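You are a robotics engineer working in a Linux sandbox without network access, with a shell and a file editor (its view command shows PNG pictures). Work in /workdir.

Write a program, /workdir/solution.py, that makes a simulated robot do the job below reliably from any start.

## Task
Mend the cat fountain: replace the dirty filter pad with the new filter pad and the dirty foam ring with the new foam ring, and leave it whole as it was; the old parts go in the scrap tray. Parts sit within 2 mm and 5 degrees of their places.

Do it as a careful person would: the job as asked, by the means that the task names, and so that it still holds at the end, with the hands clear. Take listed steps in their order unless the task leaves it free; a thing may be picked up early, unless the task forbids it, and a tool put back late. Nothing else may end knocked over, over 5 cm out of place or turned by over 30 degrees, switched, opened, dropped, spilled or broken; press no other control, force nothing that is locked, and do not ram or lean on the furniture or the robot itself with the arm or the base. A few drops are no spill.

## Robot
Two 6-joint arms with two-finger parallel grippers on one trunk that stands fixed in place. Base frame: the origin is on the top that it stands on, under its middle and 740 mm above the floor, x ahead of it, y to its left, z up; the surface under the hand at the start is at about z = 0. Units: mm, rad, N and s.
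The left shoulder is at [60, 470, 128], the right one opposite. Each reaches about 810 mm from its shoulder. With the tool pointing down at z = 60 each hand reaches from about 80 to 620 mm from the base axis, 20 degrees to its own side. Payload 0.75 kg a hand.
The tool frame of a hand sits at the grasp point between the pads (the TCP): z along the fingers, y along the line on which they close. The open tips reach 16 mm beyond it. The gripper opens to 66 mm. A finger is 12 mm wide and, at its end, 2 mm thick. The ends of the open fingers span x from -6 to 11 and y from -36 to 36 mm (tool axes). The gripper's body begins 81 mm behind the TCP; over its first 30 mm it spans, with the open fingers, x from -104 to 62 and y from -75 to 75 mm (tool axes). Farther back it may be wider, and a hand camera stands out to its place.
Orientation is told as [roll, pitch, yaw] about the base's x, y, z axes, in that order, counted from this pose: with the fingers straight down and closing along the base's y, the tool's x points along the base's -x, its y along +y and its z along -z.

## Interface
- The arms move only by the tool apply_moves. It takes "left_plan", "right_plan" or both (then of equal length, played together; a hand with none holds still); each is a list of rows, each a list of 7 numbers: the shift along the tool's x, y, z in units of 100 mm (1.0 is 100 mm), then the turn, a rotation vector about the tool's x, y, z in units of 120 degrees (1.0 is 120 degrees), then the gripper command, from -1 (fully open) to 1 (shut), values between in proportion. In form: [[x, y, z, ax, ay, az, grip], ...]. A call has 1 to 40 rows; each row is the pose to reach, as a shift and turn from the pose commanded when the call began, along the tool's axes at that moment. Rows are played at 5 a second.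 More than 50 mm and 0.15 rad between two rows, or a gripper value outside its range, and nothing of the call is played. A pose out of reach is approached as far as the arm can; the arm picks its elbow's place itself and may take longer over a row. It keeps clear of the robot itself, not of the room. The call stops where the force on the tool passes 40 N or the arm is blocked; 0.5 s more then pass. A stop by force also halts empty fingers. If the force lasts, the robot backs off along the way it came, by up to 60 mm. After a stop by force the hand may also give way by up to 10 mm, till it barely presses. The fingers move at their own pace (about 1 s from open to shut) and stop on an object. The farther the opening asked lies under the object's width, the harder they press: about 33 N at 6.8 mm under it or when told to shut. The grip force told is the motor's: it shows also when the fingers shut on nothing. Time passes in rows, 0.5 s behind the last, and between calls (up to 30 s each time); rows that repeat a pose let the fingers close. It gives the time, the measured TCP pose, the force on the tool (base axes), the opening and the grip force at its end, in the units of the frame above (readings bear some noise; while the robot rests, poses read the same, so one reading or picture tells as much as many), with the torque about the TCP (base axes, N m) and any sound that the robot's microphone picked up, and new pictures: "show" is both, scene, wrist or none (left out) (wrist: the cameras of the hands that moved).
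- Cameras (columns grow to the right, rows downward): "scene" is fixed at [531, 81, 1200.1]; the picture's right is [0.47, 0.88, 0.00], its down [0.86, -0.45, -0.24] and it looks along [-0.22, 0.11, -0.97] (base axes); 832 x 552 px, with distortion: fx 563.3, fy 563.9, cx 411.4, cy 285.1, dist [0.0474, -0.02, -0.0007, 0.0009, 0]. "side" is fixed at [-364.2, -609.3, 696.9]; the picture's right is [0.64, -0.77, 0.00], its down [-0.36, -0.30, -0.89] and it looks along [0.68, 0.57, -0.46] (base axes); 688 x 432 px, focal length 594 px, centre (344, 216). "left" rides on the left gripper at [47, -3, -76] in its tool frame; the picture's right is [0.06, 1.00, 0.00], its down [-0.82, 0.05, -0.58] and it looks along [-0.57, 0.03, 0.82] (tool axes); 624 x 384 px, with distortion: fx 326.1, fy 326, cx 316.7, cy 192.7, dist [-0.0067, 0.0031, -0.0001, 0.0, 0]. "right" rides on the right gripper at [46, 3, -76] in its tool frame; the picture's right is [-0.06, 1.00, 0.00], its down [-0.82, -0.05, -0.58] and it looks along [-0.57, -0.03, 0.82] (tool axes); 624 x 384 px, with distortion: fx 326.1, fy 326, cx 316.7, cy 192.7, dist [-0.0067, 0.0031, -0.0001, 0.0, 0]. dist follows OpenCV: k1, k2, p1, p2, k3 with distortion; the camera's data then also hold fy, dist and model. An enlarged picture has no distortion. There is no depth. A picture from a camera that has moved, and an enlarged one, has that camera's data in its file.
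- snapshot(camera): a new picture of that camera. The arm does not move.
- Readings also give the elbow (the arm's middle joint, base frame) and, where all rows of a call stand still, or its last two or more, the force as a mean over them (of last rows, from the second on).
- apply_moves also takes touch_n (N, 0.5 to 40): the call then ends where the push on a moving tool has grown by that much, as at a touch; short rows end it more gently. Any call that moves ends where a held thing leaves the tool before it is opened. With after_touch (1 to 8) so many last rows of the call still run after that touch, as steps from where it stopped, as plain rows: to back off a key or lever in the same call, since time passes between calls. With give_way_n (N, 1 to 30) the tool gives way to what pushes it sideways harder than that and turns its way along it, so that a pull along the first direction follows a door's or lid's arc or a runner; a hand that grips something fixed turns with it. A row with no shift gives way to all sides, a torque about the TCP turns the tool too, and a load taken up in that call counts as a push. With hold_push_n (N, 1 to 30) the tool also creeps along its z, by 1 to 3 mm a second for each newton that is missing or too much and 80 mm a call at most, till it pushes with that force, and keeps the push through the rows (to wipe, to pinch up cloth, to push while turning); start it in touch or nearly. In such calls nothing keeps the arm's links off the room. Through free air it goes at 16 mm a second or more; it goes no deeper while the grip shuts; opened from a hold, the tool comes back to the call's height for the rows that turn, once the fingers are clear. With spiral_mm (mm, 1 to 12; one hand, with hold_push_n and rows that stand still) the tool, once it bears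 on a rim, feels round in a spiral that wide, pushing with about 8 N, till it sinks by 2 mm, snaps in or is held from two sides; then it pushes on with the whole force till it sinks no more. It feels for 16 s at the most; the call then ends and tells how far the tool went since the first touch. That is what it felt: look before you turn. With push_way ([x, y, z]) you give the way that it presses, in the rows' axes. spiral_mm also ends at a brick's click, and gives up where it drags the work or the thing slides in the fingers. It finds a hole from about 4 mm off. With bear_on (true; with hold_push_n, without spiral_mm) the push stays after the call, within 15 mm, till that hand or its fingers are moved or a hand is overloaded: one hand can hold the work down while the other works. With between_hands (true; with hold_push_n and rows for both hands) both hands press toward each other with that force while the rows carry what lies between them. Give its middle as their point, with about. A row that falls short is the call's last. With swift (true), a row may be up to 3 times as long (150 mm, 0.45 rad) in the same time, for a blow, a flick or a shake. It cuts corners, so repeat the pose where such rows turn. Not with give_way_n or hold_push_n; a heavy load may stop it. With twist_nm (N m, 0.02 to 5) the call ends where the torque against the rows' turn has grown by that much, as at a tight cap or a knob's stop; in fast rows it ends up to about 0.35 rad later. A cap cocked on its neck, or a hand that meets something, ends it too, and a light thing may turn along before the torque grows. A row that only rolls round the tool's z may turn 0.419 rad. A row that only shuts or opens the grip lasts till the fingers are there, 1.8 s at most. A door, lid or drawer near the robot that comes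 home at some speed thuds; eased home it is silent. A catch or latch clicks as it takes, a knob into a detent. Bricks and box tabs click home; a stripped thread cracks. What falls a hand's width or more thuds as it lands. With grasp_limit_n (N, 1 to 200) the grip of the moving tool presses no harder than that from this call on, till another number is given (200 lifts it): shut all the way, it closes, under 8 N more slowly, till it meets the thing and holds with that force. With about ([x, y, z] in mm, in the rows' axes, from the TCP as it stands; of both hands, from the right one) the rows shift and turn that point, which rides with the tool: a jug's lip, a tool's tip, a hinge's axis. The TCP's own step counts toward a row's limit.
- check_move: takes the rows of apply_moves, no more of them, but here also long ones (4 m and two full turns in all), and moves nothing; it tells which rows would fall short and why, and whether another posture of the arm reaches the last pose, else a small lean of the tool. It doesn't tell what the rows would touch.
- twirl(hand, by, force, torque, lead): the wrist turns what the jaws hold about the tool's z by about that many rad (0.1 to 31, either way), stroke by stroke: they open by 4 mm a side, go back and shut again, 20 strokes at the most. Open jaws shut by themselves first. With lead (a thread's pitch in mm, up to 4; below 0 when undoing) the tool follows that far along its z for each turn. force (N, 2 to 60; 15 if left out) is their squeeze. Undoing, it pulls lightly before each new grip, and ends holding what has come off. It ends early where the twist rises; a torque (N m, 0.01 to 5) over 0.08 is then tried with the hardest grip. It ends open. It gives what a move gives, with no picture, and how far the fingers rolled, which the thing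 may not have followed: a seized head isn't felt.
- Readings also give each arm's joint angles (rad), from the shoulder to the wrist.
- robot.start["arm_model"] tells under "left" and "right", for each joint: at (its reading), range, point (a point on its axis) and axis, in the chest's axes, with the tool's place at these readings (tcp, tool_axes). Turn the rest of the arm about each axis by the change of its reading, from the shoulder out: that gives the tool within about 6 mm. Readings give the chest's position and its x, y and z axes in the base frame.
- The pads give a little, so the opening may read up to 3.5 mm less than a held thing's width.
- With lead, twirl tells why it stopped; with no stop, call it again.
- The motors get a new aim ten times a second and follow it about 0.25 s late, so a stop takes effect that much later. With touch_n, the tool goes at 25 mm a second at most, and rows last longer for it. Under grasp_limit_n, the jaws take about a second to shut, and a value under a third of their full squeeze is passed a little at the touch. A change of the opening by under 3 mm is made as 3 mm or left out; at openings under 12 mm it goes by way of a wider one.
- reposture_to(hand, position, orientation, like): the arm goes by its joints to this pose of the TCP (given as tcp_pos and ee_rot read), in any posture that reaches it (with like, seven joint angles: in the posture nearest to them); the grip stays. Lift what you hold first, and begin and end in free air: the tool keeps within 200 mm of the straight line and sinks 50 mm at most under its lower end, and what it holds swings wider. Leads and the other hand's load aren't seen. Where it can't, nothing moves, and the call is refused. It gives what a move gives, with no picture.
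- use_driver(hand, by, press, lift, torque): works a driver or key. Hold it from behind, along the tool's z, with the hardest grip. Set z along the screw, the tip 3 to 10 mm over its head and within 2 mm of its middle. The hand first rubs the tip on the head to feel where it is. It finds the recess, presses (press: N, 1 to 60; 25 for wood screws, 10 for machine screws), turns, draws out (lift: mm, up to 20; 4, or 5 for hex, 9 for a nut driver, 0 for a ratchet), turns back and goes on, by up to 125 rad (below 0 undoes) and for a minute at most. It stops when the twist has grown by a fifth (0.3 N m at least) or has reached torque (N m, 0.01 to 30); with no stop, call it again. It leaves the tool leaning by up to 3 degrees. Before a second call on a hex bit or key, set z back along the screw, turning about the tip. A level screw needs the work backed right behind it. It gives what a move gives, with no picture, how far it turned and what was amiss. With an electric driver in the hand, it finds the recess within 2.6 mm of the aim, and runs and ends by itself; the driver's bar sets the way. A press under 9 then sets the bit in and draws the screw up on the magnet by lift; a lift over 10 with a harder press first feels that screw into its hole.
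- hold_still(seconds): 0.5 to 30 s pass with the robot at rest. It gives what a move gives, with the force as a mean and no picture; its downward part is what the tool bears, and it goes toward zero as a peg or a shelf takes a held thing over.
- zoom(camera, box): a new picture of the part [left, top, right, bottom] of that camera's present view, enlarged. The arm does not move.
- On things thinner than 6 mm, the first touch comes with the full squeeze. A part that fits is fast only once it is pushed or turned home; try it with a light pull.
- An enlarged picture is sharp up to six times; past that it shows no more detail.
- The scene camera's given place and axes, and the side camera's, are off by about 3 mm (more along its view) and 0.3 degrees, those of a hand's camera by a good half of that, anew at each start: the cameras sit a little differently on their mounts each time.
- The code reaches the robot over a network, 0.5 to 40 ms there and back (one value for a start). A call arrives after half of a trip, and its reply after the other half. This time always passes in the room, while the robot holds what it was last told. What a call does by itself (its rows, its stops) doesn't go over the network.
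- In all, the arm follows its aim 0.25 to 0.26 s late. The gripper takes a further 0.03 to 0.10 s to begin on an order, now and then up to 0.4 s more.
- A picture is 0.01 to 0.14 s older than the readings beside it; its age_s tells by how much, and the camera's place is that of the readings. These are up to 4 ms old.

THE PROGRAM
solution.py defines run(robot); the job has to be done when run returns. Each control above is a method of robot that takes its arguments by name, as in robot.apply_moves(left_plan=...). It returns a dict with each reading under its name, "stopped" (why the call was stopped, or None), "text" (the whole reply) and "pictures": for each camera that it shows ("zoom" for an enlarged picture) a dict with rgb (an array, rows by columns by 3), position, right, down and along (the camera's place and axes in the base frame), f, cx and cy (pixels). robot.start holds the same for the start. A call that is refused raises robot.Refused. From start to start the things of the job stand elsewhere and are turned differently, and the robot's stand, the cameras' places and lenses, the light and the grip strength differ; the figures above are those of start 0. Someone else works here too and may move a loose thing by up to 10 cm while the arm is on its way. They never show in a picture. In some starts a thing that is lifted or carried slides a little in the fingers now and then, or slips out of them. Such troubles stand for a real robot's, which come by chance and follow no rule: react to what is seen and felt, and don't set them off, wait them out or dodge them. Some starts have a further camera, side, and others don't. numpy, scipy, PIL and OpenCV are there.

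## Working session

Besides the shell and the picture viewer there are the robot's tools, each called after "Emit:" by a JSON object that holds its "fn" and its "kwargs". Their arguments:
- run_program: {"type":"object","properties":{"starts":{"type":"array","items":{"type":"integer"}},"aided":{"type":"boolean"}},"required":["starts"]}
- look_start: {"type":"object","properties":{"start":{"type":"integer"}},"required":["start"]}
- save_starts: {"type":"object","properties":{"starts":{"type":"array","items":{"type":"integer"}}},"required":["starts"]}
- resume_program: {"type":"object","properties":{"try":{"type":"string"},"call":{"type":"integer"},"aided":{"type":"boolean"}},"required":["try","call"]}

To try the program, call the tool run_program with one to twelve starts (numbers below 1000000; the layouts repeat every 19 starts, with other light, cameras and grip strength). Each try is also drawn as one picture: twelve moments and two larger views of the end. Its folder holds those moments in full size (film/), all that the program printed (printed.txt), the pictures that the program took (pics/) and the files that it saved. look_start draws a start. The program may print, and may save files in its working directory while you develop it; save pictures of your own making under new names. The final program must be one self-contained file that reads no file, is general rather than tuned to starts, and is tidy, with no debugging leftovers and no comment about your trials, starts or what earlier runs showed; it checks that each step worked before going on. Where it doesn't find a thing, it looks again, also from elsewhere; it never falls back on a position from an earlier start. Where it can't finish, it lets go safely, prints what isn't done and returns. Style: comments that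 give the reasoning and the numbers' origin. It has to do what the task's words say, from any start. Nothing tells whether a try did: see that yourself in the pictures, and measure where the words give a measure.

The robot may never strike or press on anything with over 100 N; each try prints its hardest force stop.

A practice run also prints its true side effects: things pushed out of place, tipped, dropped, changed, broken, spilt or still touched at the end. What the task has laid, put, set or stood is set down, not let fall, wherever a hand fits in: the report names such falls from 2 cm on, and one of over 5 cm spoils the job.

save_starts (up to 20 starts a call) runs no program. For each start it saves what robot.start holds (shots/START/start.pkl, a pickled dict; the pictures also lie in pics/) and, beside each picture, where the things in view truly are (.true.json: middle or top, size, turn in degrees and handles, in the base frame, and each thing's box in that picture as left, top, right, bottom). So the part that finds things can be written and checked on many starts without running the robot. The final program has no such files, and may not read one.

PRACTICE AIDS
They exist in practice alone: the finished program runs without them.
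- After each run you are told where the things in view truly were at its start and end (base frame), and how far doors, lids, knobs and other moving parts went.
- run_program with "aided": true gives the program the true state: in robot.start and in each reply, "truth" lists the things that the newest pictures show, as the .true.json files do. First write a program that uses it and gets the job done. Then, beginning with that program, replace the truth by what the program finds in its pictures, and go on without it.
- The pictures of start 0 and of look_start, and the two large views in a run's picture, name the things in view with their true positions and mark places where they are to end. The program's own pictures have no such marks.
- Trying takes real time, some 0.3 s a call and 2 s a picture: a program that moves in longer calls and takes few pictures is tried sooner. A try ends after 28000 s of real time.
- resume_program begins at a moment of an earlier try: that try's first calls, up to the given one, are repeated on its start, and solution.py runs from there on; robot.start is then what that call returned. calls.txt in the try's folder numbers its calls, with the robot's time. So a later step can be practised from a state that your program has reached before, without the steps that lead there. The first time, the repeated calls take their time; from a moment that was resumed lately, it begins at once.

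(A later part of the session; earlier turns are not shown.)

```bash
cd /workdir && cat src/50_table.py src/55_world.py
```

```text
# ---------------------------------------------------------------- the table

def disc(radius):
    return cv2.getStructuringElement(cv2.MORPH_ELLIPSE, (2 * int(radius) + 1,) * 2)


def is_table(red, green, blue):
    """The top is green: by this measure about 0.2, and 0.08 where it shines; the floor stays under 0.05."""
    return (green > np.maximum(red, blue)) & (2 * green - red - blue > 0.065 * (red + green + blue + 1))


def is_tray(red, green, blue):
    return (red > 1.8 * np.maximum(green, blue)) & (red > 35)


class Table:
    """A map of the top in cells of 5 mm: where it has been seen bare, and how high things stand on it."""

    CELL = 5.0
    CORNER = np.array([-200.0, -700.0])

    def __init__(self, shoulders):
        self.points = np.stack(np.mgrid[-200:760:self.CELL, -700:900:self.CELL, 0:1], -1)[:, :, 0]
        self.bare = np.zeros(self.points.shape[:2], bool)
        self.open = np.zeros_like(self.bare)        # bare from above; a hand's camera also sees under the leaflet
        self.light = np.zeros_like(self.bare)       # seen from above as something else, but not as the black robot
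        self.fixed = np.zeros(self.bare.shape, np.float32)
        # The trunk with its foot, and each arm's base with its plate, as (middle, radius, height).
        stands = [((0, 0), 55, 110), ((0, 0), 30, 600)]
        stands += [(shoulder, *size) for shoulder in shoulders for size in ((100, 25), (65, 200))]
        for middle, radius, height in stands:
            self.fixed = np.maximum(self.fixed, height * (self.distances(middle) < radius), dtype=np.float32)

    def distances(self, point):
        return np.linalg.norm(self.points[..., :2] - np.asarray(point)[:2], axis=-1)

    def cells(self, points):
        index = np.round((np.asarray(points)[..., :2] - self.CORNER) / self.CELL).astype(int)
        index = np.clip(index, 0, np.array(self.bare.shape) - 1)
        return index[..., 0], index[..., 1]

    def colours(self, view, z=0.0):
        """The picture laid flat on the level z: red, green, blue, and where it shows anything."""
        points = self.points + z * UP
        pixels = view.project(points)
        rays = points - view.camera.p
        steep = -rays[..., 2] > 0.45 * np.linalg.norm(rays, axis=-1)
        shown = view.shows(pixels) & steep & (rays @ view.camera.R[:, 2] > 0)
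        return (*np.moveaxis(view.sample(cv2.blur(view.rgb, (3, 3)), pixels).astype(float), -1, 0), shown)

    def take_in(self, view):
        red, green, blue, shown = self.colours(view)
        bare = cv2.morphologyEx((is_table(red, green, blue) & shown).astype(np.uint8), cv2.MORPH_OPEN, disc(2)) > 0
        self.bare |= bare
        if view.joints is None:
            self.open |= bare
            self.light |= shown & (red + green + blue > 220)

    def lies_under(self, thing):
        under = np.zeros(self.bare.shape, np.uint8)
        under[self.cells(thing.pose.carry(thing.shape.skin))] = 1
        under = cv2.dilate(under, disc(4)) > 0
        self.bare |= under
        self.open |= under

    def block(self, point):
        """Something unknown was met here."""
        self.fixed = np.maximum(self.fixed, 40 * (self.distances(point) < 30), dtype=np.float32)

    def heights(self, things, margin):
        """How high things stand, each grown sideways by margin mm."""
        # A large light patch ahead is the leaflet: it leans back, rising by 1.8 mm a mm to 265.
        patch = (self.light & ~self.open & (self.points[..., 0] > 150)).astype(np.uint8)
        patch = cv2.morphologyEx(patch, cv2.MORPH_CLOSE, disc(3))
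        patch = cv2.dilate(patch & cv2.dilate(cv2.erode(patch, disc(6)), disc(10)), disc(1))
        heights = np.maximum(self.fixed, patch * np.minimum(1.8 * self.CELL * np.cumsum(patch, axis=0), 270),
                             dtype=np.float32)
        for thing in things:
            points = thing.pose.carry(thing.shape.skin)
            np.maximum.at(heights, self.cells(points), points[:, 2])
        return cv2.dilate(heights, disc(margin / self.CELL))

    def clearance(self, points, heights):
        """The least height of these points above what stands beneath them."""
        return float((points[:, 2] - heights[self.cells(points)]).min())

    def room(self, things):
        """For each cell, the radius of the bare circle round it."""
        free = self.bare & (self.heights(things, 0) == 0)
        for thing in things:
            free[self.cells(thing.pose.carry(thing.shape.skin))] = False
        return self.CELL * cv2.distanceTransform(np.pad(free, 1).astype(np.uint8), cv2.DIST_L2, 5)[1:-1, 1:-1]

    def tray_in(self, view):
        """A first guess at the tray's pose from the largest red patch."""
        red, green, blue, shown = self.colours(view, 20)
        patch = (shown & is_tray(red, green, blue)).astype(np.uint8)
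        outlines = cv2.findContours(patch, cv2.RETR_EXTERNAL, cv2.CHAIN_APPROX_NONE)[0]
        largest = max(outlines, key=cv2.contourArea, default=None)
        if largest is None or cv2.contourArea(largest) * self.CELL ** 2 < 0.4 * 250 * 170:
            return None
        corners = cv2.boxPoints(cv2.minAreaRect(largest))[:, ::-1] * self.CELL + self.CORNER
        side = max(corners[1] - corners[0], corners[2] - corners[1], key=norm)
        return standing(corners.mean(0), 0, math.atan2(side[1], side[0]))

    def strangers(self, view, things):
        """The middles of patches where the top was bare and now is not, and that neither these things nor the black
        robot explain. The ring, the smallest, covers 50 cells."""
        red, green, blue, shown = self.colours(view)
        covered, eye = np.zeros(shown.shape, np.uint8), view.camera.p
        for thing in things:
            rays = thing.pose.carry(thing.shape.skin) - eye
            covered[self.cells(eye - rays * eye[2] / rays[:, 2:])] = 1
        patch = shown & self.open & ~is_table(red, green, blue) & (np.maximum(red, blue) > 75)
        patch &= cv2.dilate(covered, disc(3)) == 0
        _, _, sizes, middles = cv2.connectedComponentsWithStats(patch.astype(np.uint8))
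        return list(self.CORNER + self.CELL * middles[1:, ::-1][sizes[1:, cv2.CC_STAT_AREA] > 20])

    def tiles(self, view):
        """The size and the middles of tiles so small that within one a thing's image only shifts."""
        size = 0.1 * view.camera.p[2]
        return size, np.stack(np.mgrid[-150:700:size, -600:900:size, 0:1], -1).reshape(-1, 3)


# ---------------------------------------------------------------- what is known of the things

SEEN = 0.57     # the least share of its edges that a thing shows when it is there; look-alikes stay under it
FEW = 40        # fewer edge points than this prove nothing


def is_found(seen):
    return seen.share > SEEN and seen.count > FEW


def triangulated(views, model, pose, doubt, reach=0):
    """The pose on which pictures from different sides agree, if it lies within reach mm of this one."""
    if reach:
        sightings = [search(view, model, pose, 2 * doubt, reach) for view in views]
        pose = fused(filter(is_found, sightings), pose, 2 * doubt)
    return fused(filter(is_found, [fit(view, model, pose, doubt, 2.5) for view in views]), pose, doubt)


def support(views, model, pose):
    """How well all these pictures together bear the pose out. A look-alike fits from one side only."""
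    shown = [len(model.visible_edges(view, pose)[0]) for view in views]
    found = [fit(view, model, pose, spread(0.5, 0.5, 0.5, 1), 0.8).count for view in views]
    return Sighting(pose, sum(found) / max(sum(shown), 1), sum(found) if sorted(found)[-2] > FEW / 2 else 0)


def is_solid(view, shape, pose):
    """In a grainy picture, edges turn up anywhere. A real part also hides the table or the tray behind it."""
    colours = view.sample(cv2.blur(view.rgb, (3, 3)), view.project(pose.carry(shape.skin))).astype(float).T
    return (is_table(*colours) | is_tray(*colours)).mean() < 0.6


def attitudes(tilts, step):
    """Axes that are tilted by these angles, to all sides, about step apart (degrees)."""
    sides = [np.arange(0, 1, 1 / max(1, round(360 * math.sin(tilt * DEG) / step))) for tilt in tilts]
    return [turn(tilt * DEG * heading(2 * math.pi * side)) for tilt, ring in zip(tilts, sides) for side in ring]


def likeliest(view, model, poses, tile, keep):
    """Slides the model's image over a tile round each of these poses, and gives the best few that differ."""
    found = []
    for pose in poses:
        middle = pose.at(model.middle)
        if view.shows(view.project(middle), -0.5 * tile * view.scale(middle)):
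            for spin in np.arange(3 if model.period else 1) / 3 * model.period:
                spun = pose.spun(spin)
                for score, ray in slid(view, model, spun, 0.75 * tile, 1):
                    there = view.camera.p + ray * (middle[2] - view.camera.p[2]) / min(ray[2], -0.05)
                    found.append((score, spun.moved(there - middle)))
    best = []
    for _, pose in sorted(found, key=lambda item: -item[0]):
        if len(best) < keep and all(norm(pose.at(50) - other.at(50)) > 15 for other in best):
            best.append(pose)
    return best


class World:
    def __init__(self, link, shoulders):
        self.link, self.table = link, Table(shoulders)
        self.bowl, self.tray = Thing("fountain", BOWL), Thing("scrap tray", tray_shape(), spread(2, 10, 3))
        self.old_ring, self.new_ring = ring_part("dirty foam ring", True), ring_part("new foam ring", False)
        self.old_pad, self.new_pad = pad_part("dirty filter pad", True), pad_part("new filter pad", False)
        self.cage = Part("pump cage", CAGE, 11.7, (47, 24), (TUBE_TOP - 35, 43), foot_hold=(6, 60))
        self.holder = Part("filter holder", holder_shape(), 64, (24, 27), (TUBE_TOP, 80))
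        self.dome = Part("steel dome", DOME, 74, (41, 28), (TUBE_TOP - 28, 80))
        self.flower = Part("flower spout", flower_shape(), 122, (23, 52), (TUBE_TOP,), foot_hold=(6, 23), notched=True)
        self.stack = [self.old_ring, self.cage, self.holder, self.old_pad, self.dome, self.flower]  # bottom first
        self.mended = [self.new_ring, self.cage, self.holder, self.new_pad, self.dome, self.flower]
        self.parts = self.stack + [self.new_ring, self.new_pad]

    # ------------------------------------------------------------ where things are

    def things(self, but=None):
        """All that has a known place; a part that is held or lost has none."""
        return [thing for thing in [self.bowl, self.tray] + self.parts if thing.pose and thing is not but]

    def heights(self, margin, but=None):
        return self.table.heights(self.things(but), margin)

    def in_tray(self, point, margin=0):
        return bool(self.tray.pose) and all(np.abs(self.tray.pose.inverse().carry(point)[:2]) < TRAY_HALF - margin)

    def level(self, thing, point):
        """The height of the thing's foot when it stands properly at this point."""
        if thing in self.stack:
            return thing.seat
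        return TRAY_FLOOR if thing in self.parts and self.in_tray(point) else 0.0

    def stands(self, part):
        """It stands on the table itself."""
        return bool(part.pose) and part not in self.stack and part.pose.tilt < 3 * DEG and abs(part.pose.p[2]) < 3

    def sits(self, part, pose=None):
        """It is within the 2 mm that are asked for; tube and seat then hold it upright within 4 degrees. Under the
        dome, the tube's own place is known only to 1 mm."""
        pose = pose or part.pose
        return (part in self.stack and abs(pose.p[2] - part.seat) < 1.6 and pose.tilt < 8 * DEG
                and apart(pose.at(part.pinch), self.bowl.pose.p) < (3 if self.dome in self.stack else 2))

    def is_scrapped(self, part):
        """All of it is inside the tray's rim."""
        return bool(part.pose) and all(self.in_tray(point) for point in part.pose.carry(part.shape.skin[::7]))

    def showing(self):
        """The fountain's parts from the top down, as far as any shows: the dome and the holder cover the rest."""
        parts = []
        for part in self.stack[::-1]:
            parts.append(part)
            if part in (self.dome, self.holder):
                break
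        return parts

    def top(self):
        return self.stack[-1] if self.stack else self.bowl

    def fountain(self):
        """The bowl and the parts that show in it, as one body."""
        return [(BOWL, Pose())] + [(part.shape, Pose().raised(part.seat)) for part in self.showing()]

    def around(self, point, but=(), arm=None):
        """The (shape, pose) of all that may hide a thing at this point."""
        covered = [part for part in self.stack if part not in self.showing()]
        others = [(thing.shape, thing.pose) for thing in self.things()
                  if thing not in (self.tray, *covered, *but) and apart(thing.pose.p, point) < 200]
        return others + ([(arm.held.shape, arm.pose() * arm.grip)] if arm and arm.held else [])

    def model(self, thing, arm=None):
        return Model([(thing.shape, Pose())], self.around(thing.pose.p, [thing], arm))

    def stand(self, thing, xy, yaw):
        """Enters the thing as upright at xy. The fountain takes its parts along."""
        pose = standing(xy, self.level(thing, np.r_[xy[:2], 0]), yaw)
        if thing.pose:
            pose = thing.turned_like(pose, thing.pose)
        for part in self.stack if thing is self.bowl else ():
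            part.pose = part.pose.moved(pose.p - thing.pose.p) if part.pose else pose.raised(part.seat)
        thing.pose = pose

    def lose(self, part, last_pose):
        if part in self.stack:
            self.stack.remove(part)
        part.pose, part.lost_at = None, last_pose
        part.touched()

    # ------------------------------------------------------------ measuring from a hand

    def enter(self, arm, view, thing, seen, height):
        """Hands a sighting to the arm's calibration. If it does not fit, the thing has been moved; if it does not
        fit as a moved thing either, it does not stand upright at that height."""
        for _ in range(2):
            if arm.calibration.add(view.joints, seen, thing, height):
                for known in self.things():
                    if arm.has_measured(known):
                        self.stand(known, arm.calibration.places[known.label], known.pose.yaw)
                arm.placed(view)
                return True
            thing.touched()
        return False

    def sight(self, arm, thing, reach=12, view=None):
        """Looks from the hand for the thing, within reach mm of its known place. Tells whether it is there."""
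        view = view or arm.look()
        doubt, depths = spread(4, 2, 1.2), (0,)
        if len(arm.calibration.records) == 0:       # the hand may be 25 mm and 6 degrees from where it is read
            doubt, depths, reach = spread(15, 10, 6), (-15, 0, 15), 45
        elif len(arm.calibration.records) < 3 or thing.pose.tilt > DEG:
            doubt, depths, reach = spread(6, 5, 3), (-6, 0, 6), max(reach, 20)
        if thing is self.bowl or thing in self.stack:
            model = Model(self.fountain(), self.around(self.bowl.pose.p, [self.bowl] + self.stack, arm))
            seen = search(view, model, self.bowl.pose, doubt, reach, depths, spins=3)
            measured = is_found(seen) and self.sight_bowl(arm, view, model, seen.pose)
            if thing is self.bowl or len(self.model(thing, arm).visible_edges(view, thing.pose)[0]) < 2 * FEW:
                return measured             # from some places the hand sees the bowl, but not down into it
            return self.sight_inside(arm, view, thing)
        seen = search(view, self.model(thing, arm), thing.pose, doubt, reach, depths, spins=3)
        if not is_found(seen) or not thing.looks_right(view, seen.pose):
            return False
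        if seen.pose.tilt < 15 * DEG and self.enter(arm, view, thing, seen, self.level(thing, seen.pose.p)):
            self.stand(thing, thing.pose.p, seen.pose.yaw)
        else:       # one picture tells the distance badly, but a fallen part that nearly touches the table lies on it
            gap, ray = seen.pose.carry(thing.shape.skin)[:, 2].min(), seen.pose.p - view.camera.p
            thing.pose = seen.pose.moved(-ray * gap / ray[2]) if gap < 5 else seen.pose
            thing.touched()
        return True

    def sight_bowl(self, arm, view, fountain, foot):
        """The parts may each sit 1 mm off the tube's axis, so the largest body that shows is fitted by itself."""
        body, height = (DOME, self.dome.seat) if self.dome in self.stack else (BOWL, 0)
        covers = [(shape, foot * place) for shape, place in fountain.bodies if shape is not body]
        seen = fit(view, Model([(body, Pose())], covers + fountain.others), foot * Pose().raised(height),
                   spread(2, 2, 1.5), blur=2.5)
        return is_found(seen) and self.enter(arm, view, self.bowl, seen, height)

    def sight_inside(self, arm, view, part):
        """Measures the fountain's topmost part by itself."""
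        scope = (spread(1.5, 0.3, 0.3), 4) if self.sits(part) else (spread(4, 4, 3), 14, (0, -6, 6))
        seen = search(view, self.model(part, arm), part.pose, *scope, spins=3)
        if is_found(seen):
            self.place_inside(part, seen.pose)
        return is_found(seen)

    def place_inside(self, part, pose):
        if self.sits(part, pose):
            self.stand(part, pose.at(part.pinch), pose.yaw)
        else:
            part.pose = pose

    def gauge(self, arm, part, views):
        """How high does the part really sit? One picture tells that only to 3 mm, several from different sides to
        under 1."""
        views, reach = [arm.placed(view) for view in views], 0 if self.sits(part) else 14
        self.place_inside(part, triangulated(views, self.model(part), part.pose, spread(3, 4, 4), reach))

    # ------------------------------------------------------------ finding things

    def scene(self):
        view = View(self.link.call("snapshot", camera="scene")["pictures"]["scene"])
        self.table.take_in(view)
        return view

    def close_up(self, view, point, radius):
        """The scene enlarged round this point: three halves as wide as high, and sharp up to six times."""
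        if view.joints is not None:
            return view
        half = max((radius + 25) * view.scale(point), view.height / 10) * np.array([1.5, 1.0])
        middle = np.clip(view.project(point), half, [view.width, view.height] - half)
        box = np.r_[middle - half, middle + half]
        return View(self.link.call("zoom", camera="scene", box=box.tolist())["pictures"]["zoom"])

    def missing(self, scene):
        """The things in whose place the table shows, farther in than the camera's error of 11 mm explains."""
        bare = is_table(*np.moveaxis(cv2.blur(scene.rgb, (3, 3)).astype(float), -1, 0))
        depth = cv2.distanceTransform(bare.astype(np.uint8), cv2.DIST_L2, 5)
        for thing in self.things():
            pixels = scene.project(thing.pose.carry(thing.shape.skin))
            pixels = pixels[scene.shows(pixels)]
            if thing not in self.stack and not thing.blends_in and len(pixels) > 20:
                if (scene.sample(depth, pixels) > 11 * scene.scale(thing.pose.p)).mean() > 0.04:
                    yield thing

    def is_taken(self, point, thing):
        """Another thing is known to be there, and the picture shows that one."""
        return any(apart(other.pose.p, point) < other.shape.radius for other in self.things(but=thing)
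                   if other is not self.tray and other not in self.stack)

    def discover(self, view, thing):
        """Searches the picture for the thing, standing upright, and enters its place. Tells whether it is there."""
        model = Model(self.fountain() if thing is self.bowl else [(thing.shape, Pose())])
        if thing is self.tray:
            guesses = [guess for guess in [self.table.tray_in(view)] if guess]
        else:
            tile, points = self.table.tiles(view)
            poses = [Pose(point) for point in points if not thing.pose or apart(point, thing.pose.p) < 250]
            guesses = [guess for guess in likeliest(view, model, poses, tile, 8) if not self.is_taken(guess.p, thing)]
        for guess in guesses[:4]:
            close = self.close_up(view, guess.at(model.middle), thing.shape.radius)
            seen = search(close, model, guess, spread(8, 3, 0.5), 20, spins=4, tries=5)
            if is_found(seen) and thing.looks_right(close, seen.pose):
                thing.touched()
                self.stand(thing, seen.pose.p, seen.pose.yaw)
                self.table.lies_under(thing)
                return True
        return False

    def resting_poses(self, part, points, tilts):
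        """The part at these tilts over these points: on the table, on what stands there, and on the tube."""
        heights, middle = self.heights(0), part.shape.height / 2 * UP
        for axes in attitudes(tilts, 12 if part.shape.radius > 50 else 20):
            skin = (part.shape.skin[::5] - middle) @ axes.T
            for point in points:
                table, top = -skin[:, 2].min(), -self.table.clearance(skin + point, heights)
                for z in (table, top) if top > table + 10 else (table,):
                    yield Pose(point + z * UP - axes @ middle, axes)
            if axes[2, 2] > math.cos(25 * DEG):
                for z in np.arange(part.seat, TUBE_TOP, 10):
                    yield Pose(self.bowl.pose.at(z) + middle - axes @ middle, axes)

    def suspects(self, view, part, tilts, site, radius):
        """Poses within radius of the site at which the picture may show the fallen part, the best first."""
        tile, points = self.table.tiles(view)
        poses = self.resting_poses(part, [point for point in points if apart(point, site) < radius], tilts)
        bodies = [(part.shape, Pose())]
        sightings = [search(view, Model(bodies, self.around(guess.p)), guess, spread(8, 8, 8, 20), 15, (-8, 0, 8), 2)
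                     for guess in likeliest(view, Model(bodies), poses, tile, 8)]
        return [seen.pose for seen in sorted(sightings, key=lambda seen: -seen.merit)
                if is_found(seen) and part.looks_right(view, seen.pose) and is_solid(view, part.shape, seen.pose)]

    def trace(self, views, part, site, radius):
        """Searches pictures of one site for a fallen part, and enters its pose. Tells whether it is there."""
        best = Sighting(None)
        for tilts, view in itertools.product(part.falls(), views):
            for suspect in self.suspects(view, part, tilts, site, radius)[:3]:
                model = Model([(part.shape, Pose())], self.around(suspect.p))
                seen = support(views, model, triangulated(views, model, suspect, spread(4, 4, 4), 12))
                if is_found(seen) and seen.merit > best.merit and seen.pose.carry(part.shape.skin)[:, 2].min() > -6:
                    best = seen
            if best.share > 0.82:
                break
        if best.pose:
            part.pose = part.turned_like(best.pose, part.lost_at)
            if apart(part.pose.at(part.pinch), self.bowl.pose.p) < 12 and part.pose.p[2] < TUBE_TOP:
                self.stack.append(part)
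        return bool(best.pose)
```

```bash
cd /workdir && sed -n 1,290p src/60_job.py
```

```text
# ---------------------------------------------------------------- the job

GAZE = np.array([-0.42, 0.0, 0.907])    # in tool axes: a line of sight of the hand's camera that misses the fingers
TWISTS = np.arange(-90, 91, 10) * DEG   # of the hand against the arm's own plane
SPARE = 22.0                            # the fingers open by this much more than a part's width
LOOSE = 60.0                            # higher than any loose part, wherever someone may have put it
REACH = 600.0                           # from the shoulder, with the fingers down and room to go up


class Job:
    def __init__(self, robot):
        self.link = Link(robot)
        self.arms = self.left, self.right = Arm(self.link, "left"), Arm(self.link, "right")
        self.world = World(self.link, [arm.shoulder for arm in self.arms])
        self.table = self.world.table

    # ------------------------------------------------------------ moving through free air

    def routes(self, arm, goal):
        """Ways round the shoulder to the goal, 20 mm over all that stands there and no higher than that takes."""
        start, skin = arm.pose(), arm.skin(arm.reading("width"))
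        for margin, pull in itertools.product((15, 5), (0, 60, 120, -60)):
            heights = np.maximum(self.world.heights(margin), LOOSE - 20)
            way = arm.arc(start, goal, pull)
            length = sum(way_length(way(t), way(t + 0.125)) for t in np.arange(8) / 8)
            poses = [way(t) for t in np.linspace(0, 1, int(length / 10) + 2)]
            z = np.array([pose.p[2] + max(0, 20 - self.table.clearance(pose.carry(skin), heights)) for pose in poses])
            steps = np.arange(len(z))
            z = (z - 6 * np.abs(steps - steps[:, None])).max(1)                                 # gentle ramps
            z = np.minimum(np.maximum.accumulate(z), np.maximum.accumulate(z[::-1])[::-1])      # and one hump
            poses = [pose.raised(height - pose.p[2]) for pose, height in zip(poses, z)]
            if all(arm.reaches(pose) for pose in poses[3:]):
                yield poses + [goal]

    def travel(self, arm, goals, depth=0.0):
        """Goes to the first of these goals that it can get to and then go down from by depth. Gives its number."""
        arm.take_command(arm.aim)
        for number, goal in enumerate(goals):
            # The commands lead the hand by up to 12 mm, so that much more has to be allowed.
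            lowest = goal.raised(-depth - 12).moved(-5 * heading(arm.bearing(goal.p)))
            for route in self.routes(arm, goal) if arm.reaches(goal) and arm.reaches(goal.raised(-depth)) else ():
                if arm.can_follow(route[-2:0:-max(4, len(route) // 20)][::-1] + [goal, lowest]):
                    arm.along(route, stride=25)
                    if way_length(arm.pose(), goal) > 20:
                        arm.take_command(arm.joints())
                        raise Setback(f"the {arm.side} arm did not get there")
                    return number
        raise NoWay(f"the {arm.side} arm has no way there")

    def high_pose(self, arm, bearing):
        return Pose(arm.shoulder * [1, 1, 0] + 250 * heading(bearing) + 320 * UP, hand_axes(bearing))

    def rest(self, arm):
        """High up and out to its own side, where it hides little from the scene camera. From a tight corner, the hand
        first draws straight back."""
        goal, back = (self.high_pose(arm, bearing) for bearing in (45 * DEG * (arm is self.left), arm.bearing(arm.pose().p)))
        if way_length(arm.pose(), goal) > 60 and self.travel(arm, [goal, back]):
            self.travel(arm, [goal])

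    def viewpoints(self, arm, point, distance, twist=0.0, lean=0.0):
        """Free poses with this point before the hand's camera, beginning with those nearest to the wished one."""
        heights, skin = self.world.heights(10), arm.skin(FULL_OPENING)
        changes = itertools.product((0, 30, 60, 100), (0, 15, -15, 30, -30, 45), (0, 40, -40))
        for farther, more_lean, more_twist in sorted(changes, key=lambda change: np.abs(change) @ [1, 2, 1]):
            axes = hand_axes(arm.bearing(point) + twist + more_twist * DEG, lean + more_lean * DEG)
            pose = Pose(point - axes @ (arm.mount.p + (distance + farther) * GAZE), axes)
            if self.table.clearance(pose.carry(skin), heights) > 25:
                yield pose

    # ------------------------------------------------------------ finding things

    def survey(self, arm):
        """Pictures from the hand, high over its side of the table."""
        for bearing in (1 if arm is self.left else -1) * np.array([70, 25, -20, -55]) * DEG:
            with contextlib.suppress(NoWay):
                self.travel(arm, [self.high_pose(arm, bearing)])
            view = arm.look()
            self.table.take_in(view)
            yield view
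        self.rest(arm)

    def views(self):
        """All the table: from the scene camera with the arms out of its way, and then from the hands."""
        for arm in self.arms:
            self.rest(arm)
        yield self.world.scene()
        for arm in self.arms:
            yield from self.survey(arm)

    def find(self, thing):
        return any(self.world.discover(view, thing) for view in self.views())

    def locate(self, arm, thing, twist=0.0, lean=0.0):
        """Goes to see the thing from the hand, and gives that picture. Someone may have moved it."""
        world = self.world
        whole = world.bowl if thing in world.stack else thing
        for attempt, more in enumerate((0, 0, 30, -30)):
            shown = world.top() if whole is world.bowl else thing
            point = shown.pose.at(shown.shape.height / 2)
            if whole is world.bowl:
                point[2] = np.clip(point[2], 70, 110)
            self.travel(arm, self.viewpoints(arm, point, 130 + 1.1 * whole.shape.radius, twist + more * DEG, lean))
            view = arm.look()
            if world.sight(arm, thing, 20, view):
                return view
            if attempt == 0 and not world.discover(view, whole):
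                self.find(whole)
        if thing in world.parts:
            world.lose(thing, thing.pose)
        raise Setback(f"the {thing.name} is not to be seen")

    def review(self):
        """Before the hand goes down on a place that it cannot see: is everything still where it was?"""
        scene = self.world.scene()
        for thing in list(self.world.missing(scene)):
            old = thing.pose
            if self.world.discover(scene, thing) or self.find(thing):
                thing.blends_in = apart(thing.pose.p, old.p) < 8
            elif thing in self.world.parts:
                self.world.lose(thing, old)
            raise Setback(f"the {thing.name} does not show in its place")

    def sites(self, part):
        """Where a fallen part may lie, as (middle, radius): where something new shows on the table, or else on the
        fountain or in the tray, below where it was lost."""
        lost, tried = part.lost_at.p, []
        for view in self.views():
            for site in sorted(self.table.strangers(view, self.world.things()), key=lambda site: apart(site, lost))[:3]:
                if apart(site, lost) < 400 and all(apart(site, other) > 50 for other in tried):
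                    tried.append(site)
                    yield site, 30 + 0.7 * part.shape.radius
            if view.joints is None:
                yield lost, 130

    def trace(self, part):
        """Finds a fallen part. Each site is looked at from three sides."""
        for site, radius in self.sites(part):
            far = apart(site, self.left.shoulder) > REACH and len(self.right.calibration.records) > 2
            arm, views = self.right if far else self.left, []
            self.rest(self.other(arm))
            arm.set_fingers(FULL_OPENING)
            for twist in (0, 60 * DEG, -60 * DEG):
                with contextlib.suppress(NoWay):
                    self.travel(arm, self.viewpoints(arm, np.r_[site[:2], 30], 150 + radius, twist))
                    views.append(arm.look())
            if len(views) > 1 and self.world.trace(views, part, site, radius):
                return
        raise DeadEnd(f"the {part.name} fell and is nowhere to be seen")

    def calibrate(self, arm, thing, views):
        for twist, lean in views:
            self.locate(arm, thing, twist * DEG, lean * DEG)

    def prepare(self):
        world, left = self.world, self.left
        for arm in self.arms:
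            arm.find_fingers()
            self.rest(arm)
        scene = world.scene()
        for thing in (world.bowl, world.tray, world.new_pad, world.new_ring):
            if not (thing.pose or world.discover(scene, thing) or self.find(thing)):
                raise DeadEnd(f"the {thing.name} is nowhere to be seen")
        self.calibrate(left, world.bowl, [(0, 0), (45, 15), (-45, 15), (0, -10)])
        for part in (world.new_ring, world.new_pad):
            self.calibrate(left, part, [(-40, 15), (40, 0)])
        list(self.survey(left))

    # ------------------------------------------------------------ gripping

    def other(self, arm):
        return self.right if arm is self.left else self.left

    def lower(self, arm, goal, up=UP):
        """Straight down to the goal, in steps that are short at first and at the end, where something may be met.
        Gives the height at which the hand was held up, or 0."""
        top = height = max((arm.pose().p - goal.p) @ up, 1)
        pushes = []
        while height > 0:
            height = max(height - np.clip(min((top - height) / 2, height - 2), 4, 15), 0)
            arm.line(goal.moved(height * up), stride=6, trust=0.3 if height > 3 else 0)
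            lag, push = (arm.pose().p - goal.p) @ up - height, arm.reading("force") @ up
            # Friction alone leaves the hand up to 3 mm high; a thing in the way adds 1.3 to 3 N for each mm.
            if lag > 6 or (lag > 3.5 and push > np.median(pushes or [5]) + 5):
                return height + lag
            pushes.append(push)
        return 0.0

    def grips(self, arm, part, onward):
        """The (yaw, lean) at which the hand can take the part, the best first: at the part's own lean, with room and
        with little twist. onward gives the cost of going on with a grip. In the fountain, the part's own lean is the
        one that has room."""
        threaded, upright = part in self.world.stack, part.pose.tilt < 30 * DEG
        maps = [self.world.heights(margin, but=part) for margin in (0, 5, 20)]
        skin, bearing, costs = arm.skin(part.width + SPARE), arm.bearing(part.pose.p), {}
        leans = {part.lean} | (set() if threaded else set(np.arange(-60, 61, 10) * DEG))
        for twist, lean in itertools.product(TWISTS if upright else np.arange(-150, 151, 10) * DEG, leans):
            if part.notched and upright:
                twist += wrap(part.pose.yaw - bearing - twist, part.shape.period)
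            grasp = part.grasp(bearing + twist, lean)
            grip, points = grasp.inverse() * part.pose, grasp.carry(skin)
            rooms = [np.inf if threaded else self.table.clearance(points[skin[:, 2] < -20], heights) for heights in maps]
            if points[:, 2].min() > 1 and rooms[0] > 3 and grasp.tilt > 118 * DEG and arm.reaches(grasp):
                crowding = np.clip(1 - np.array(rooms[1:]) / 15, 0, 1) @ [30, 2]
                slant = 0 if part.on_its_head() else math.pi - grasp.tilt
                askew = 12 * (lean != part.lean) * upright + 6 * (lean_of(grip) ** 2 + slant ** 2)
                costs[bearing + twist, lean] = twist ** 2 + crowding + askew + 20 * grasp.R[2, 1] ** 2 + onward(grip)
        return sorted(costs, key=costs.get)[:60]

    def pick(self, arm, part, onward=lambda grip: 0):
        world = self.world
        self.locate(arm, part)
        threaded = part in world.stack
        if threaded and part.home_yaw is None:
            part.home_yaw = part.pose.yaw
        part.pinch, part.width = part.foot_hold if part.on_its_head() else part.hold
        arm.set_fingers(part.width + SPARE)
        # The fingertips, 8 mm below the pinch, come in 20 mm over the top of the part or the tube.
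        top = max(part.pose.carry(part.shape.skin)[:, 2].max(), TUBE_TOP if threaded else 0)
        hover = max(top + 28 - part.pose.at(part.pinch)[2], 35)
        grips = self.grips(arm, part, onward)
        grip = grips[self.travel(arm, [part.grasp(*grip).raised(hover) for grip in grips], hover)]
        # The fingers have 11 mm to spare a side: they come along the part's axis if that stands askew.
        up = part.pose.R[:, 2] if part.pose.tilt < 40 * DEG else UP
        for height in (hover, 35) if hover > 60 else (hover,):
            if height < hover and self.lower(arm, part.grasp(*grip).moved(height * up), up):
                raise Setback(f"something is in the way to the {part.name}")
            if not world.sight(arm, part):
                raise Setback(f"the {part.name} is no longer there")
            arm.settle(part.grasp(*grip).moved(height * up))
        if self.lower(arm, part.grasp(*grip), up) > 4:
            raise Setback(f"the fingers did not get down beside the {part.name}")
        if not part.empty < arm.set_fingers(0, part.force) < part.width + 4:
            arm.set_fingers(part.width + SPARE)
            part.touched()
            raise Setback(f"the fingers did not close on the {part.name}")
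        self.lift(arm, part, grip[0])

    def lift(self, arm, part, yaw):
        """Takes the gripped part off the table or off the tube."""
        world = self.world
        if part.shape is RING:
            part.pose = part.pose.spun(yaw - part.pose.yaw)         # so that it is squeezed along its y axis
        grip = arm.pose().inverse() * part.pose
        arm.grip = grip.moved([0, -grip.at(part.pinch)[1], 0])      # closing brings it to the middle
        lifted = part.pose.raised(25)
        if part in world.stack:
            lifted = standing(world.bowl.pose.p, TUBE_TOP + 15, part.pose.yaw)
            world.stack.remove(part)
            world.bowl.touched()
        arm.held, part.pose = part, None
        part.touched()
        arm.line(lifted * arm.grip.inverse(), stride=8, trust=0)
        self.check_grip(arm)

    def check_grip(self, arm):
        """Measures how the part lies in the fingers. It may have slid, swung about the line between them, or gone."""
        part, view, tool = arm.held, arm.look(), arm.pose()
        shape, width = part.shape, arm.reading("width")
        if shape is RING:
            shape = Squeezed(RING, min(1, (width + 1.2) / part.width))      # the pads give by 1.2 mm
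        model, best = Model([(shape, Pose())]), Sighting(None)
        for swing in np.array([0, 8, -8, 18, -18, 30, -30, 45, -45] if width > part.empty else []) * DEG:
            guess = tool * Pose(PINCH, turn_y(swing)) * arm.grip.moved(-PINCH)
            seen = search(view, model, guess, spread(2, 2, 2.9, 5), 8, depths=(0, 4), tries=2)
            best = max(best, seen, key=lambda one: one.merit)
            if best.share > 0.75:
                break
        if is_found(best):
            arm.grip = tool.inverse() * best.pose
        elif arm.set_fingers(0, part.force) < part.empty:       # only fingers that shut on nothing open in the air
            arm.set_fingers(part.width + SPARE)
            arm.held = None
            self.world.lose(part, tool * arm.grip)
            raise Setback(f"the {part.name} has slipped out")

    def let_go(self, arm, place, rise):
        part = arm.held
        arm.set_fingers(part.width + SPARE)
        arm.held, part.pose = None, place
        arm.line(arm.pose().raised(rise), stride=10)

    def fetch(self, arm, part, onward=lambda grip: 0):
        """Gets the part into this hand. What lies too far or too awkwardly for it, the other one puts down between
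        them."""
        other = self.other(arm)
        if arm.held is part:
            return
        if other.held is not part and part not in self.world.stack:
```

```bash
cd /workdir && sed -n 290,540p src/60_job.py
```

```text
        if other.held is not part and part not in self.world.stack:
            reach = REACH if self.world.stands(part) else 0
            if apart(part.pose.p, arm.shoulder) > max(reach, apart(part.pose.p, other.shoulder)):
                self.take_over(other, part)
                self.pick(other, part)
        if other.held is part:
            self.put_down(other, self.free_points(part, np.maximum(*(self.table.distances(either.shoulder)
                                                                     for either in self.arms))))
        self.take_over(arm, part)
        self.pick(arm, part, onward)

    def take_over(self, arm, part):
        """One arm works at a time. The right one is calibrated when it is first needed."""
        self.rest(self.other(arm))
        if len(arm.calibration.records) < 4:
            self.calibrate(arm, part, [(0, 0), (-45, 15), (30, 15)])
            self.locate(arm, self.world.tray)

    # ------------------------------------------------------------ putting down

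    def places(self, arm, points, margin):
        """The held part standing at these points, turned so that the hand has room and twists least. After a fall it
        may be held so askew that it has to be tipped to keep the hand off the table. It then rights itself, or, if it
        was found on its head, topples onto its side; 12 mm of air let the hand turn it far enough for that."""
        heights, skin = self.world.heights(margin), arm.skin(arm.held.width + SPARE)
        body = skin[skin[:, 2] < -20]
        for tip in range(0, 120, 5):
            lying = Pose(R=turn(arm.grip.R[1] * math.copysign(tip * DEG, lean_of(arm.grip))))
            lying = lying.raised(12 * (tip > 45) - lying.carry(arm.held.shape.skin)[:, 2].min())
            tool = lying * arm.grip.inverse()
            if tool.carry(body)[:, 2].min() > 13:
                break
        hand_yaw = Pose(R=tool.R @ TOOL_DOWN).yaw
        for point in points:
            turned = (standing(point, point[2], arm.bearing(point) + twist - hand_yaw)
                      for twist in sorted(TWISTS, key=abs))
            free = (place * lying for place in turned if arm.reaches((place * tool).raised(LOOSE))
                    and self.table.clearance((place * tool).carry(body), heights) > 12)
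            yield from itertools.islice(free, 1)

    def put_down(self, arm, points, margin=20):
        """Stands the held part at the first of these points that the hand can serve, and sees where it stands."""
        part, places = arm.held, list(itertools.islice(self.places(arm, points, margin), 30))
        place = places[self.travel(arm, [place.raised(LOOSE) * arm.grip.inverse() for place in places], LOOSE)]
        self.review()
        self.check_grip(arm)
        if self.lower(arm, place.raised(-2) * arm.grip.inverse()) > 10:
            self.table.block(place.p)
            raise Setback(f"something is in the way of the {part.name}")
        self.let_go(arm, standing(place.p, self.world.level(part, place.p), place.yaw), 45)
        if place.tilt > 45 * DEG:
            self.world.lose(part, place)
            raise Setback(f"the {part.name} has toppled onto its side")
        if not self.world.sight(arm, part):
            self.locate(arm, part)

    def free_points(self, part, costs):
        """Points on the table with room for the part, the cheapest first by this map of costs."""
        gap = self.table.room(self.world.things()) - part.shape.radius
        wanted = 45 if (part.pinch, part.width) == part.hold else 110       # on its side it needs a leaning hand
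        costs = np.where(gap > 10, costs + 3 * np.maximum(0, wanted - gap), np.inf).ravel()
        return [self.table.points.reshape(-1, 3)[cell] for cell in np.argsort(costs)[:1500:5] if costs[cell] < np.inf]

    def park(self, part):
        """Near the fountain and at an easy reach, but not where the arms pass things to each other."""
        arm, table = self.left, self.table
        if not self.world.stands(part):
            self.fetch(arm, part)
            costs = (0.2 * table.distances(self.world.bowl.pose.p)
                     + 2 * np.maximum(0, np.abs(table.distances(arm.shoulder) - 360) - 100)
                     + 3 * np.maximum(0, 90 + part.shape.radius - table.points[..., 1]))
            self.put_down(arm, self.free_points(part, costs))
        if not self.world.stands(part):
            raise Setback(f"the {part.name} does not stand")

    def tray_points(self, part):
        """The pad goes to the tray's right end, which leaves the left one, within the left arm's reach, to the ring."""
        world, tray = self.world, self.world.tray.pose
        if part is world.old_pad:
            spots = itertools.product((-40, -20, 0, 20, 40), (0,))
        else:
            spots = itertools.product((70, 82, -70, -82), (0, 20, -20, 40, -40))
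        points = [tray.carry([math.copysign(1, tray.R[1, 0]) * along, across, TRAY_FLOOR]) for along, across in spots]
        return [point for point in points if all(apart(point, other.pose.p) > part.shape.radius + other.shape.radius + 6
                                                 for other in world.parts if other.pose)]

    def scrap(self, part):
        left, right, world = self.left, self.right, self.world
        if part in world.stack:
            self.fetch(left, part)
        if left.held is part is world.old_ring:
            with contextlib.suppress(NoWay):
                self.put_down(left, self.tray_points(part), 5)
        if not world.is_scrapped(part):
            self.fetch(right, part)
            self.put_down(right, self.tray_points(part), 5)
        if not world.is_scrapped(part):
            raise Setback(f"the {part.name} is not inside the tray")

    # ------------------------------------------------------------ putting together

    def seat_for(self, part, grip):
        """The part's pose in the fountain, and the hand's twist there. A part goes back turned as it was; a new pad
        as the old one was, as far as its spokes tell; a new ring has no marks, so the hand chooses."""
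        world = self.world
        centre = world.bowl.pose.p
        twist_at_zero = Pose(R=grip.R.T @ TOOL_DOWN).yaw - self.left.bearing(centre)
        if part is world.new_ring:
            twist = 0.0
        elif part is world.new_pad:
            twist = wrap(world.old_pad.home_yaw + twist_at_zero, part.shape.period)
        else:
            twist = wrap(part.home_yaw + twist_at_zero)
        return standing(centre, part.seat, twist - twist_at_zero), twist

    def install(self, part):
        arm, world = self.left, self.world
        if part in world.stack:
            self.inspect(part)
        if not world.sits(part):
            if arm.held and not (arm.has_measured(world.bowl) and part.goes_in(arm.grip)):
                self.park(part)             # to see the fountain with an empty hand, or to take a better grip
            if not arm.has_measured(world.bowl) and part not in world.stack:
                self.rest(self.right)
                self.locate(arm, world.bowl)
            self.fetch(arm, part, lambda grip: self.seat_for(part, grip)[1] ** 2)
            self.thread(part)
            self.inspect(part)
        if not world.sits(part):
            raise Setback(f"the {part.name} does not sit in its place")

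    def inspect(self, part):
        views = [self.locate(self.left, part, twist * DEG) for twist in (55, -55)]
        self.world.gauge(self.left, part, views)

    def thread(self, part):
        """Lowers the held part over the tube, down to its seat."""
        arm, world = self.left, self.world
        hover = TUBE_TOP + 12 - part.seat
        if part.goes_in(arm.grip):
            world.bowl.touched()            # whatever goes wrong from here on, the fountain is measured anew
            self.travel(arm, [self.seat_for(part, arm.grip)[0].raised(hover) * arm.grip.inverse()], hover)
            self.review()
            self.check_grip(arm)
        if not part.goes_in(arm.grip):
            raise Setback(f"the {part.name} lies badly in the fingers")
        seat = self.seat_for(part, arm.grip)[0]
        tool = seat * arm.grip.inverse()
        # The hand drifts by a millimetre or two as it goes down, so it is set right before each close fit.
        for gate in part.gates:
            if self.lower(arm, tool.raised(gate + 5 - part.seat)):
                raise Setback(f"the {part.name} jams on the tube")
            arm.settle(tool.raised(gate + 5 - part.seat), arm.grip.p)
        # Foam drags on the ring and the cage, so they are pushed home. The others are let go just over their seats,
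        # as leaning on the stack can make the light pad skip sideways.
        gap = -2 if part in (world.new_ring, world.cage) else 1.3
        self.lower(arm, tool.raised(gap))
        self.check_grip(arm)
        foot = arm.pose().carry(arm.grip.p)
        if foot[2] > part.seat + gap + 6:
            raise Setback(f"the {part.name} jams above its seat")
        if part in (world.holder, world.new_pad) and apart(foot, seat.p) < 4:       # their play adds up to over 2 mm
            arm.settle(seat.raised(gap) * arm.grip.inverse(), arm.grip.p)
        world.stack.append(part)
        self.let_go(arm, seat, max(TUBE_TOP + 28 - part.seat - part.pinch, 45))

    # ------------------------------------------------------------ when something goes wrong

    def rise(self, arm):
        """Straight up, until the hand and what it holds are over all that is near."""
        skin, heights, pose = arm.skin(arm.reading("width")), self.world.heights(5), arm.pose()
        height = min(20 - self.table.clearance(pose.carry(skin), np.maximum(heights, LOOSE - 20)), 160)
        if height > 3:
            arm.line(pose.raised(height), stride=8, trust=0)

    def recover(self, reason):
        """Gets the hands into free air and finds what has fallen."""
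        for arm in self.arms:
            if arm.held:
                self.check_grip(arm)        # fingers that have lost their part may have shut on the tube
            self.rise(arm)
            if arm.held:
                self.check_grip(arm)        # a part that was jammed may have stayed behind
            if isinstance(reason, NoWay):
                self.rest(arm)
        for part in self.world.parts:
            if part.lost_at is not None and part.pose is None:
                self.trace(part)
            part.lost_at = None

    def insist(self, step, *arguments):
        """Each step begins by seeing how things stand, so after a setback it is simply begun again."""
        reason = None
        for _ in range(10):
            try:
                if reason:
                    self.recover(reason)
                return step(*arguments)
            except Setback as setback:
                reason = setback
        raise DeadEnd(reason)

    # ------------------------------------------------------------ the whole

    def check_tray(self, part):
        """With the arms at rest, the scene camera has to show the part inside the tray."""
        for arm in self.arms:
            self.rest(arm)
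        self.review()
        close = self.world.close_up(self.world.scene(), part.pose.p, part.shape.radius) if part.pose else None
        if close and not is_found(search(close, self.world.model(part), part.pose, spread(8, 3, 3), 15, spins=3)):
            self.take_over(self.right, part)
            self.locate(self.right, part)
        self.scrap(part)

    def withdraw(self, arm):
        if arm.held:
            self.put_down(arm, self.free_points(arm.held, self.table.distances(arm.pose().p)))
        self.rest(arm)

    def mend(self):
        world = self.world
        self.table.take_in(View(self.link.robot.start["pictures"]["scene"]))
        self.insist(self.prepare)
        for part in world.stack[::-1]:
            self.insist(self.scrap if part.dirty else self.park, part)
        for part in world.mended:
            self.insist(self.install, part)
        for part in (world.old_pad, world.old_ring):
            self.insist(self.check_tray, part)

    def undone(self):
        world = self.world
        return ([f"the {part.name} is not in the scrap tray" for part in (world.old_pad, world.old_ring)
                 if not world.is_scrapped(part)]
                + [f"the {part.name} is not in the fountain" for part in world.mended
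                   if not (part.pose and world.sits(part))])


def run(robot):
    job = Job(robot)
    try:
        job.mend()
    except DeadEnd as reason:
        print(f"Cannot finish: {reason}.")
    for arm in job.arms:
        with contextlib.suppress(DeadEnd):
            job.insist(job.withdraw, arm)
    undone = job.undone()
    print("Not done: " + "; ".join(undone) + "." if undone else "The fountain is mended.")
```

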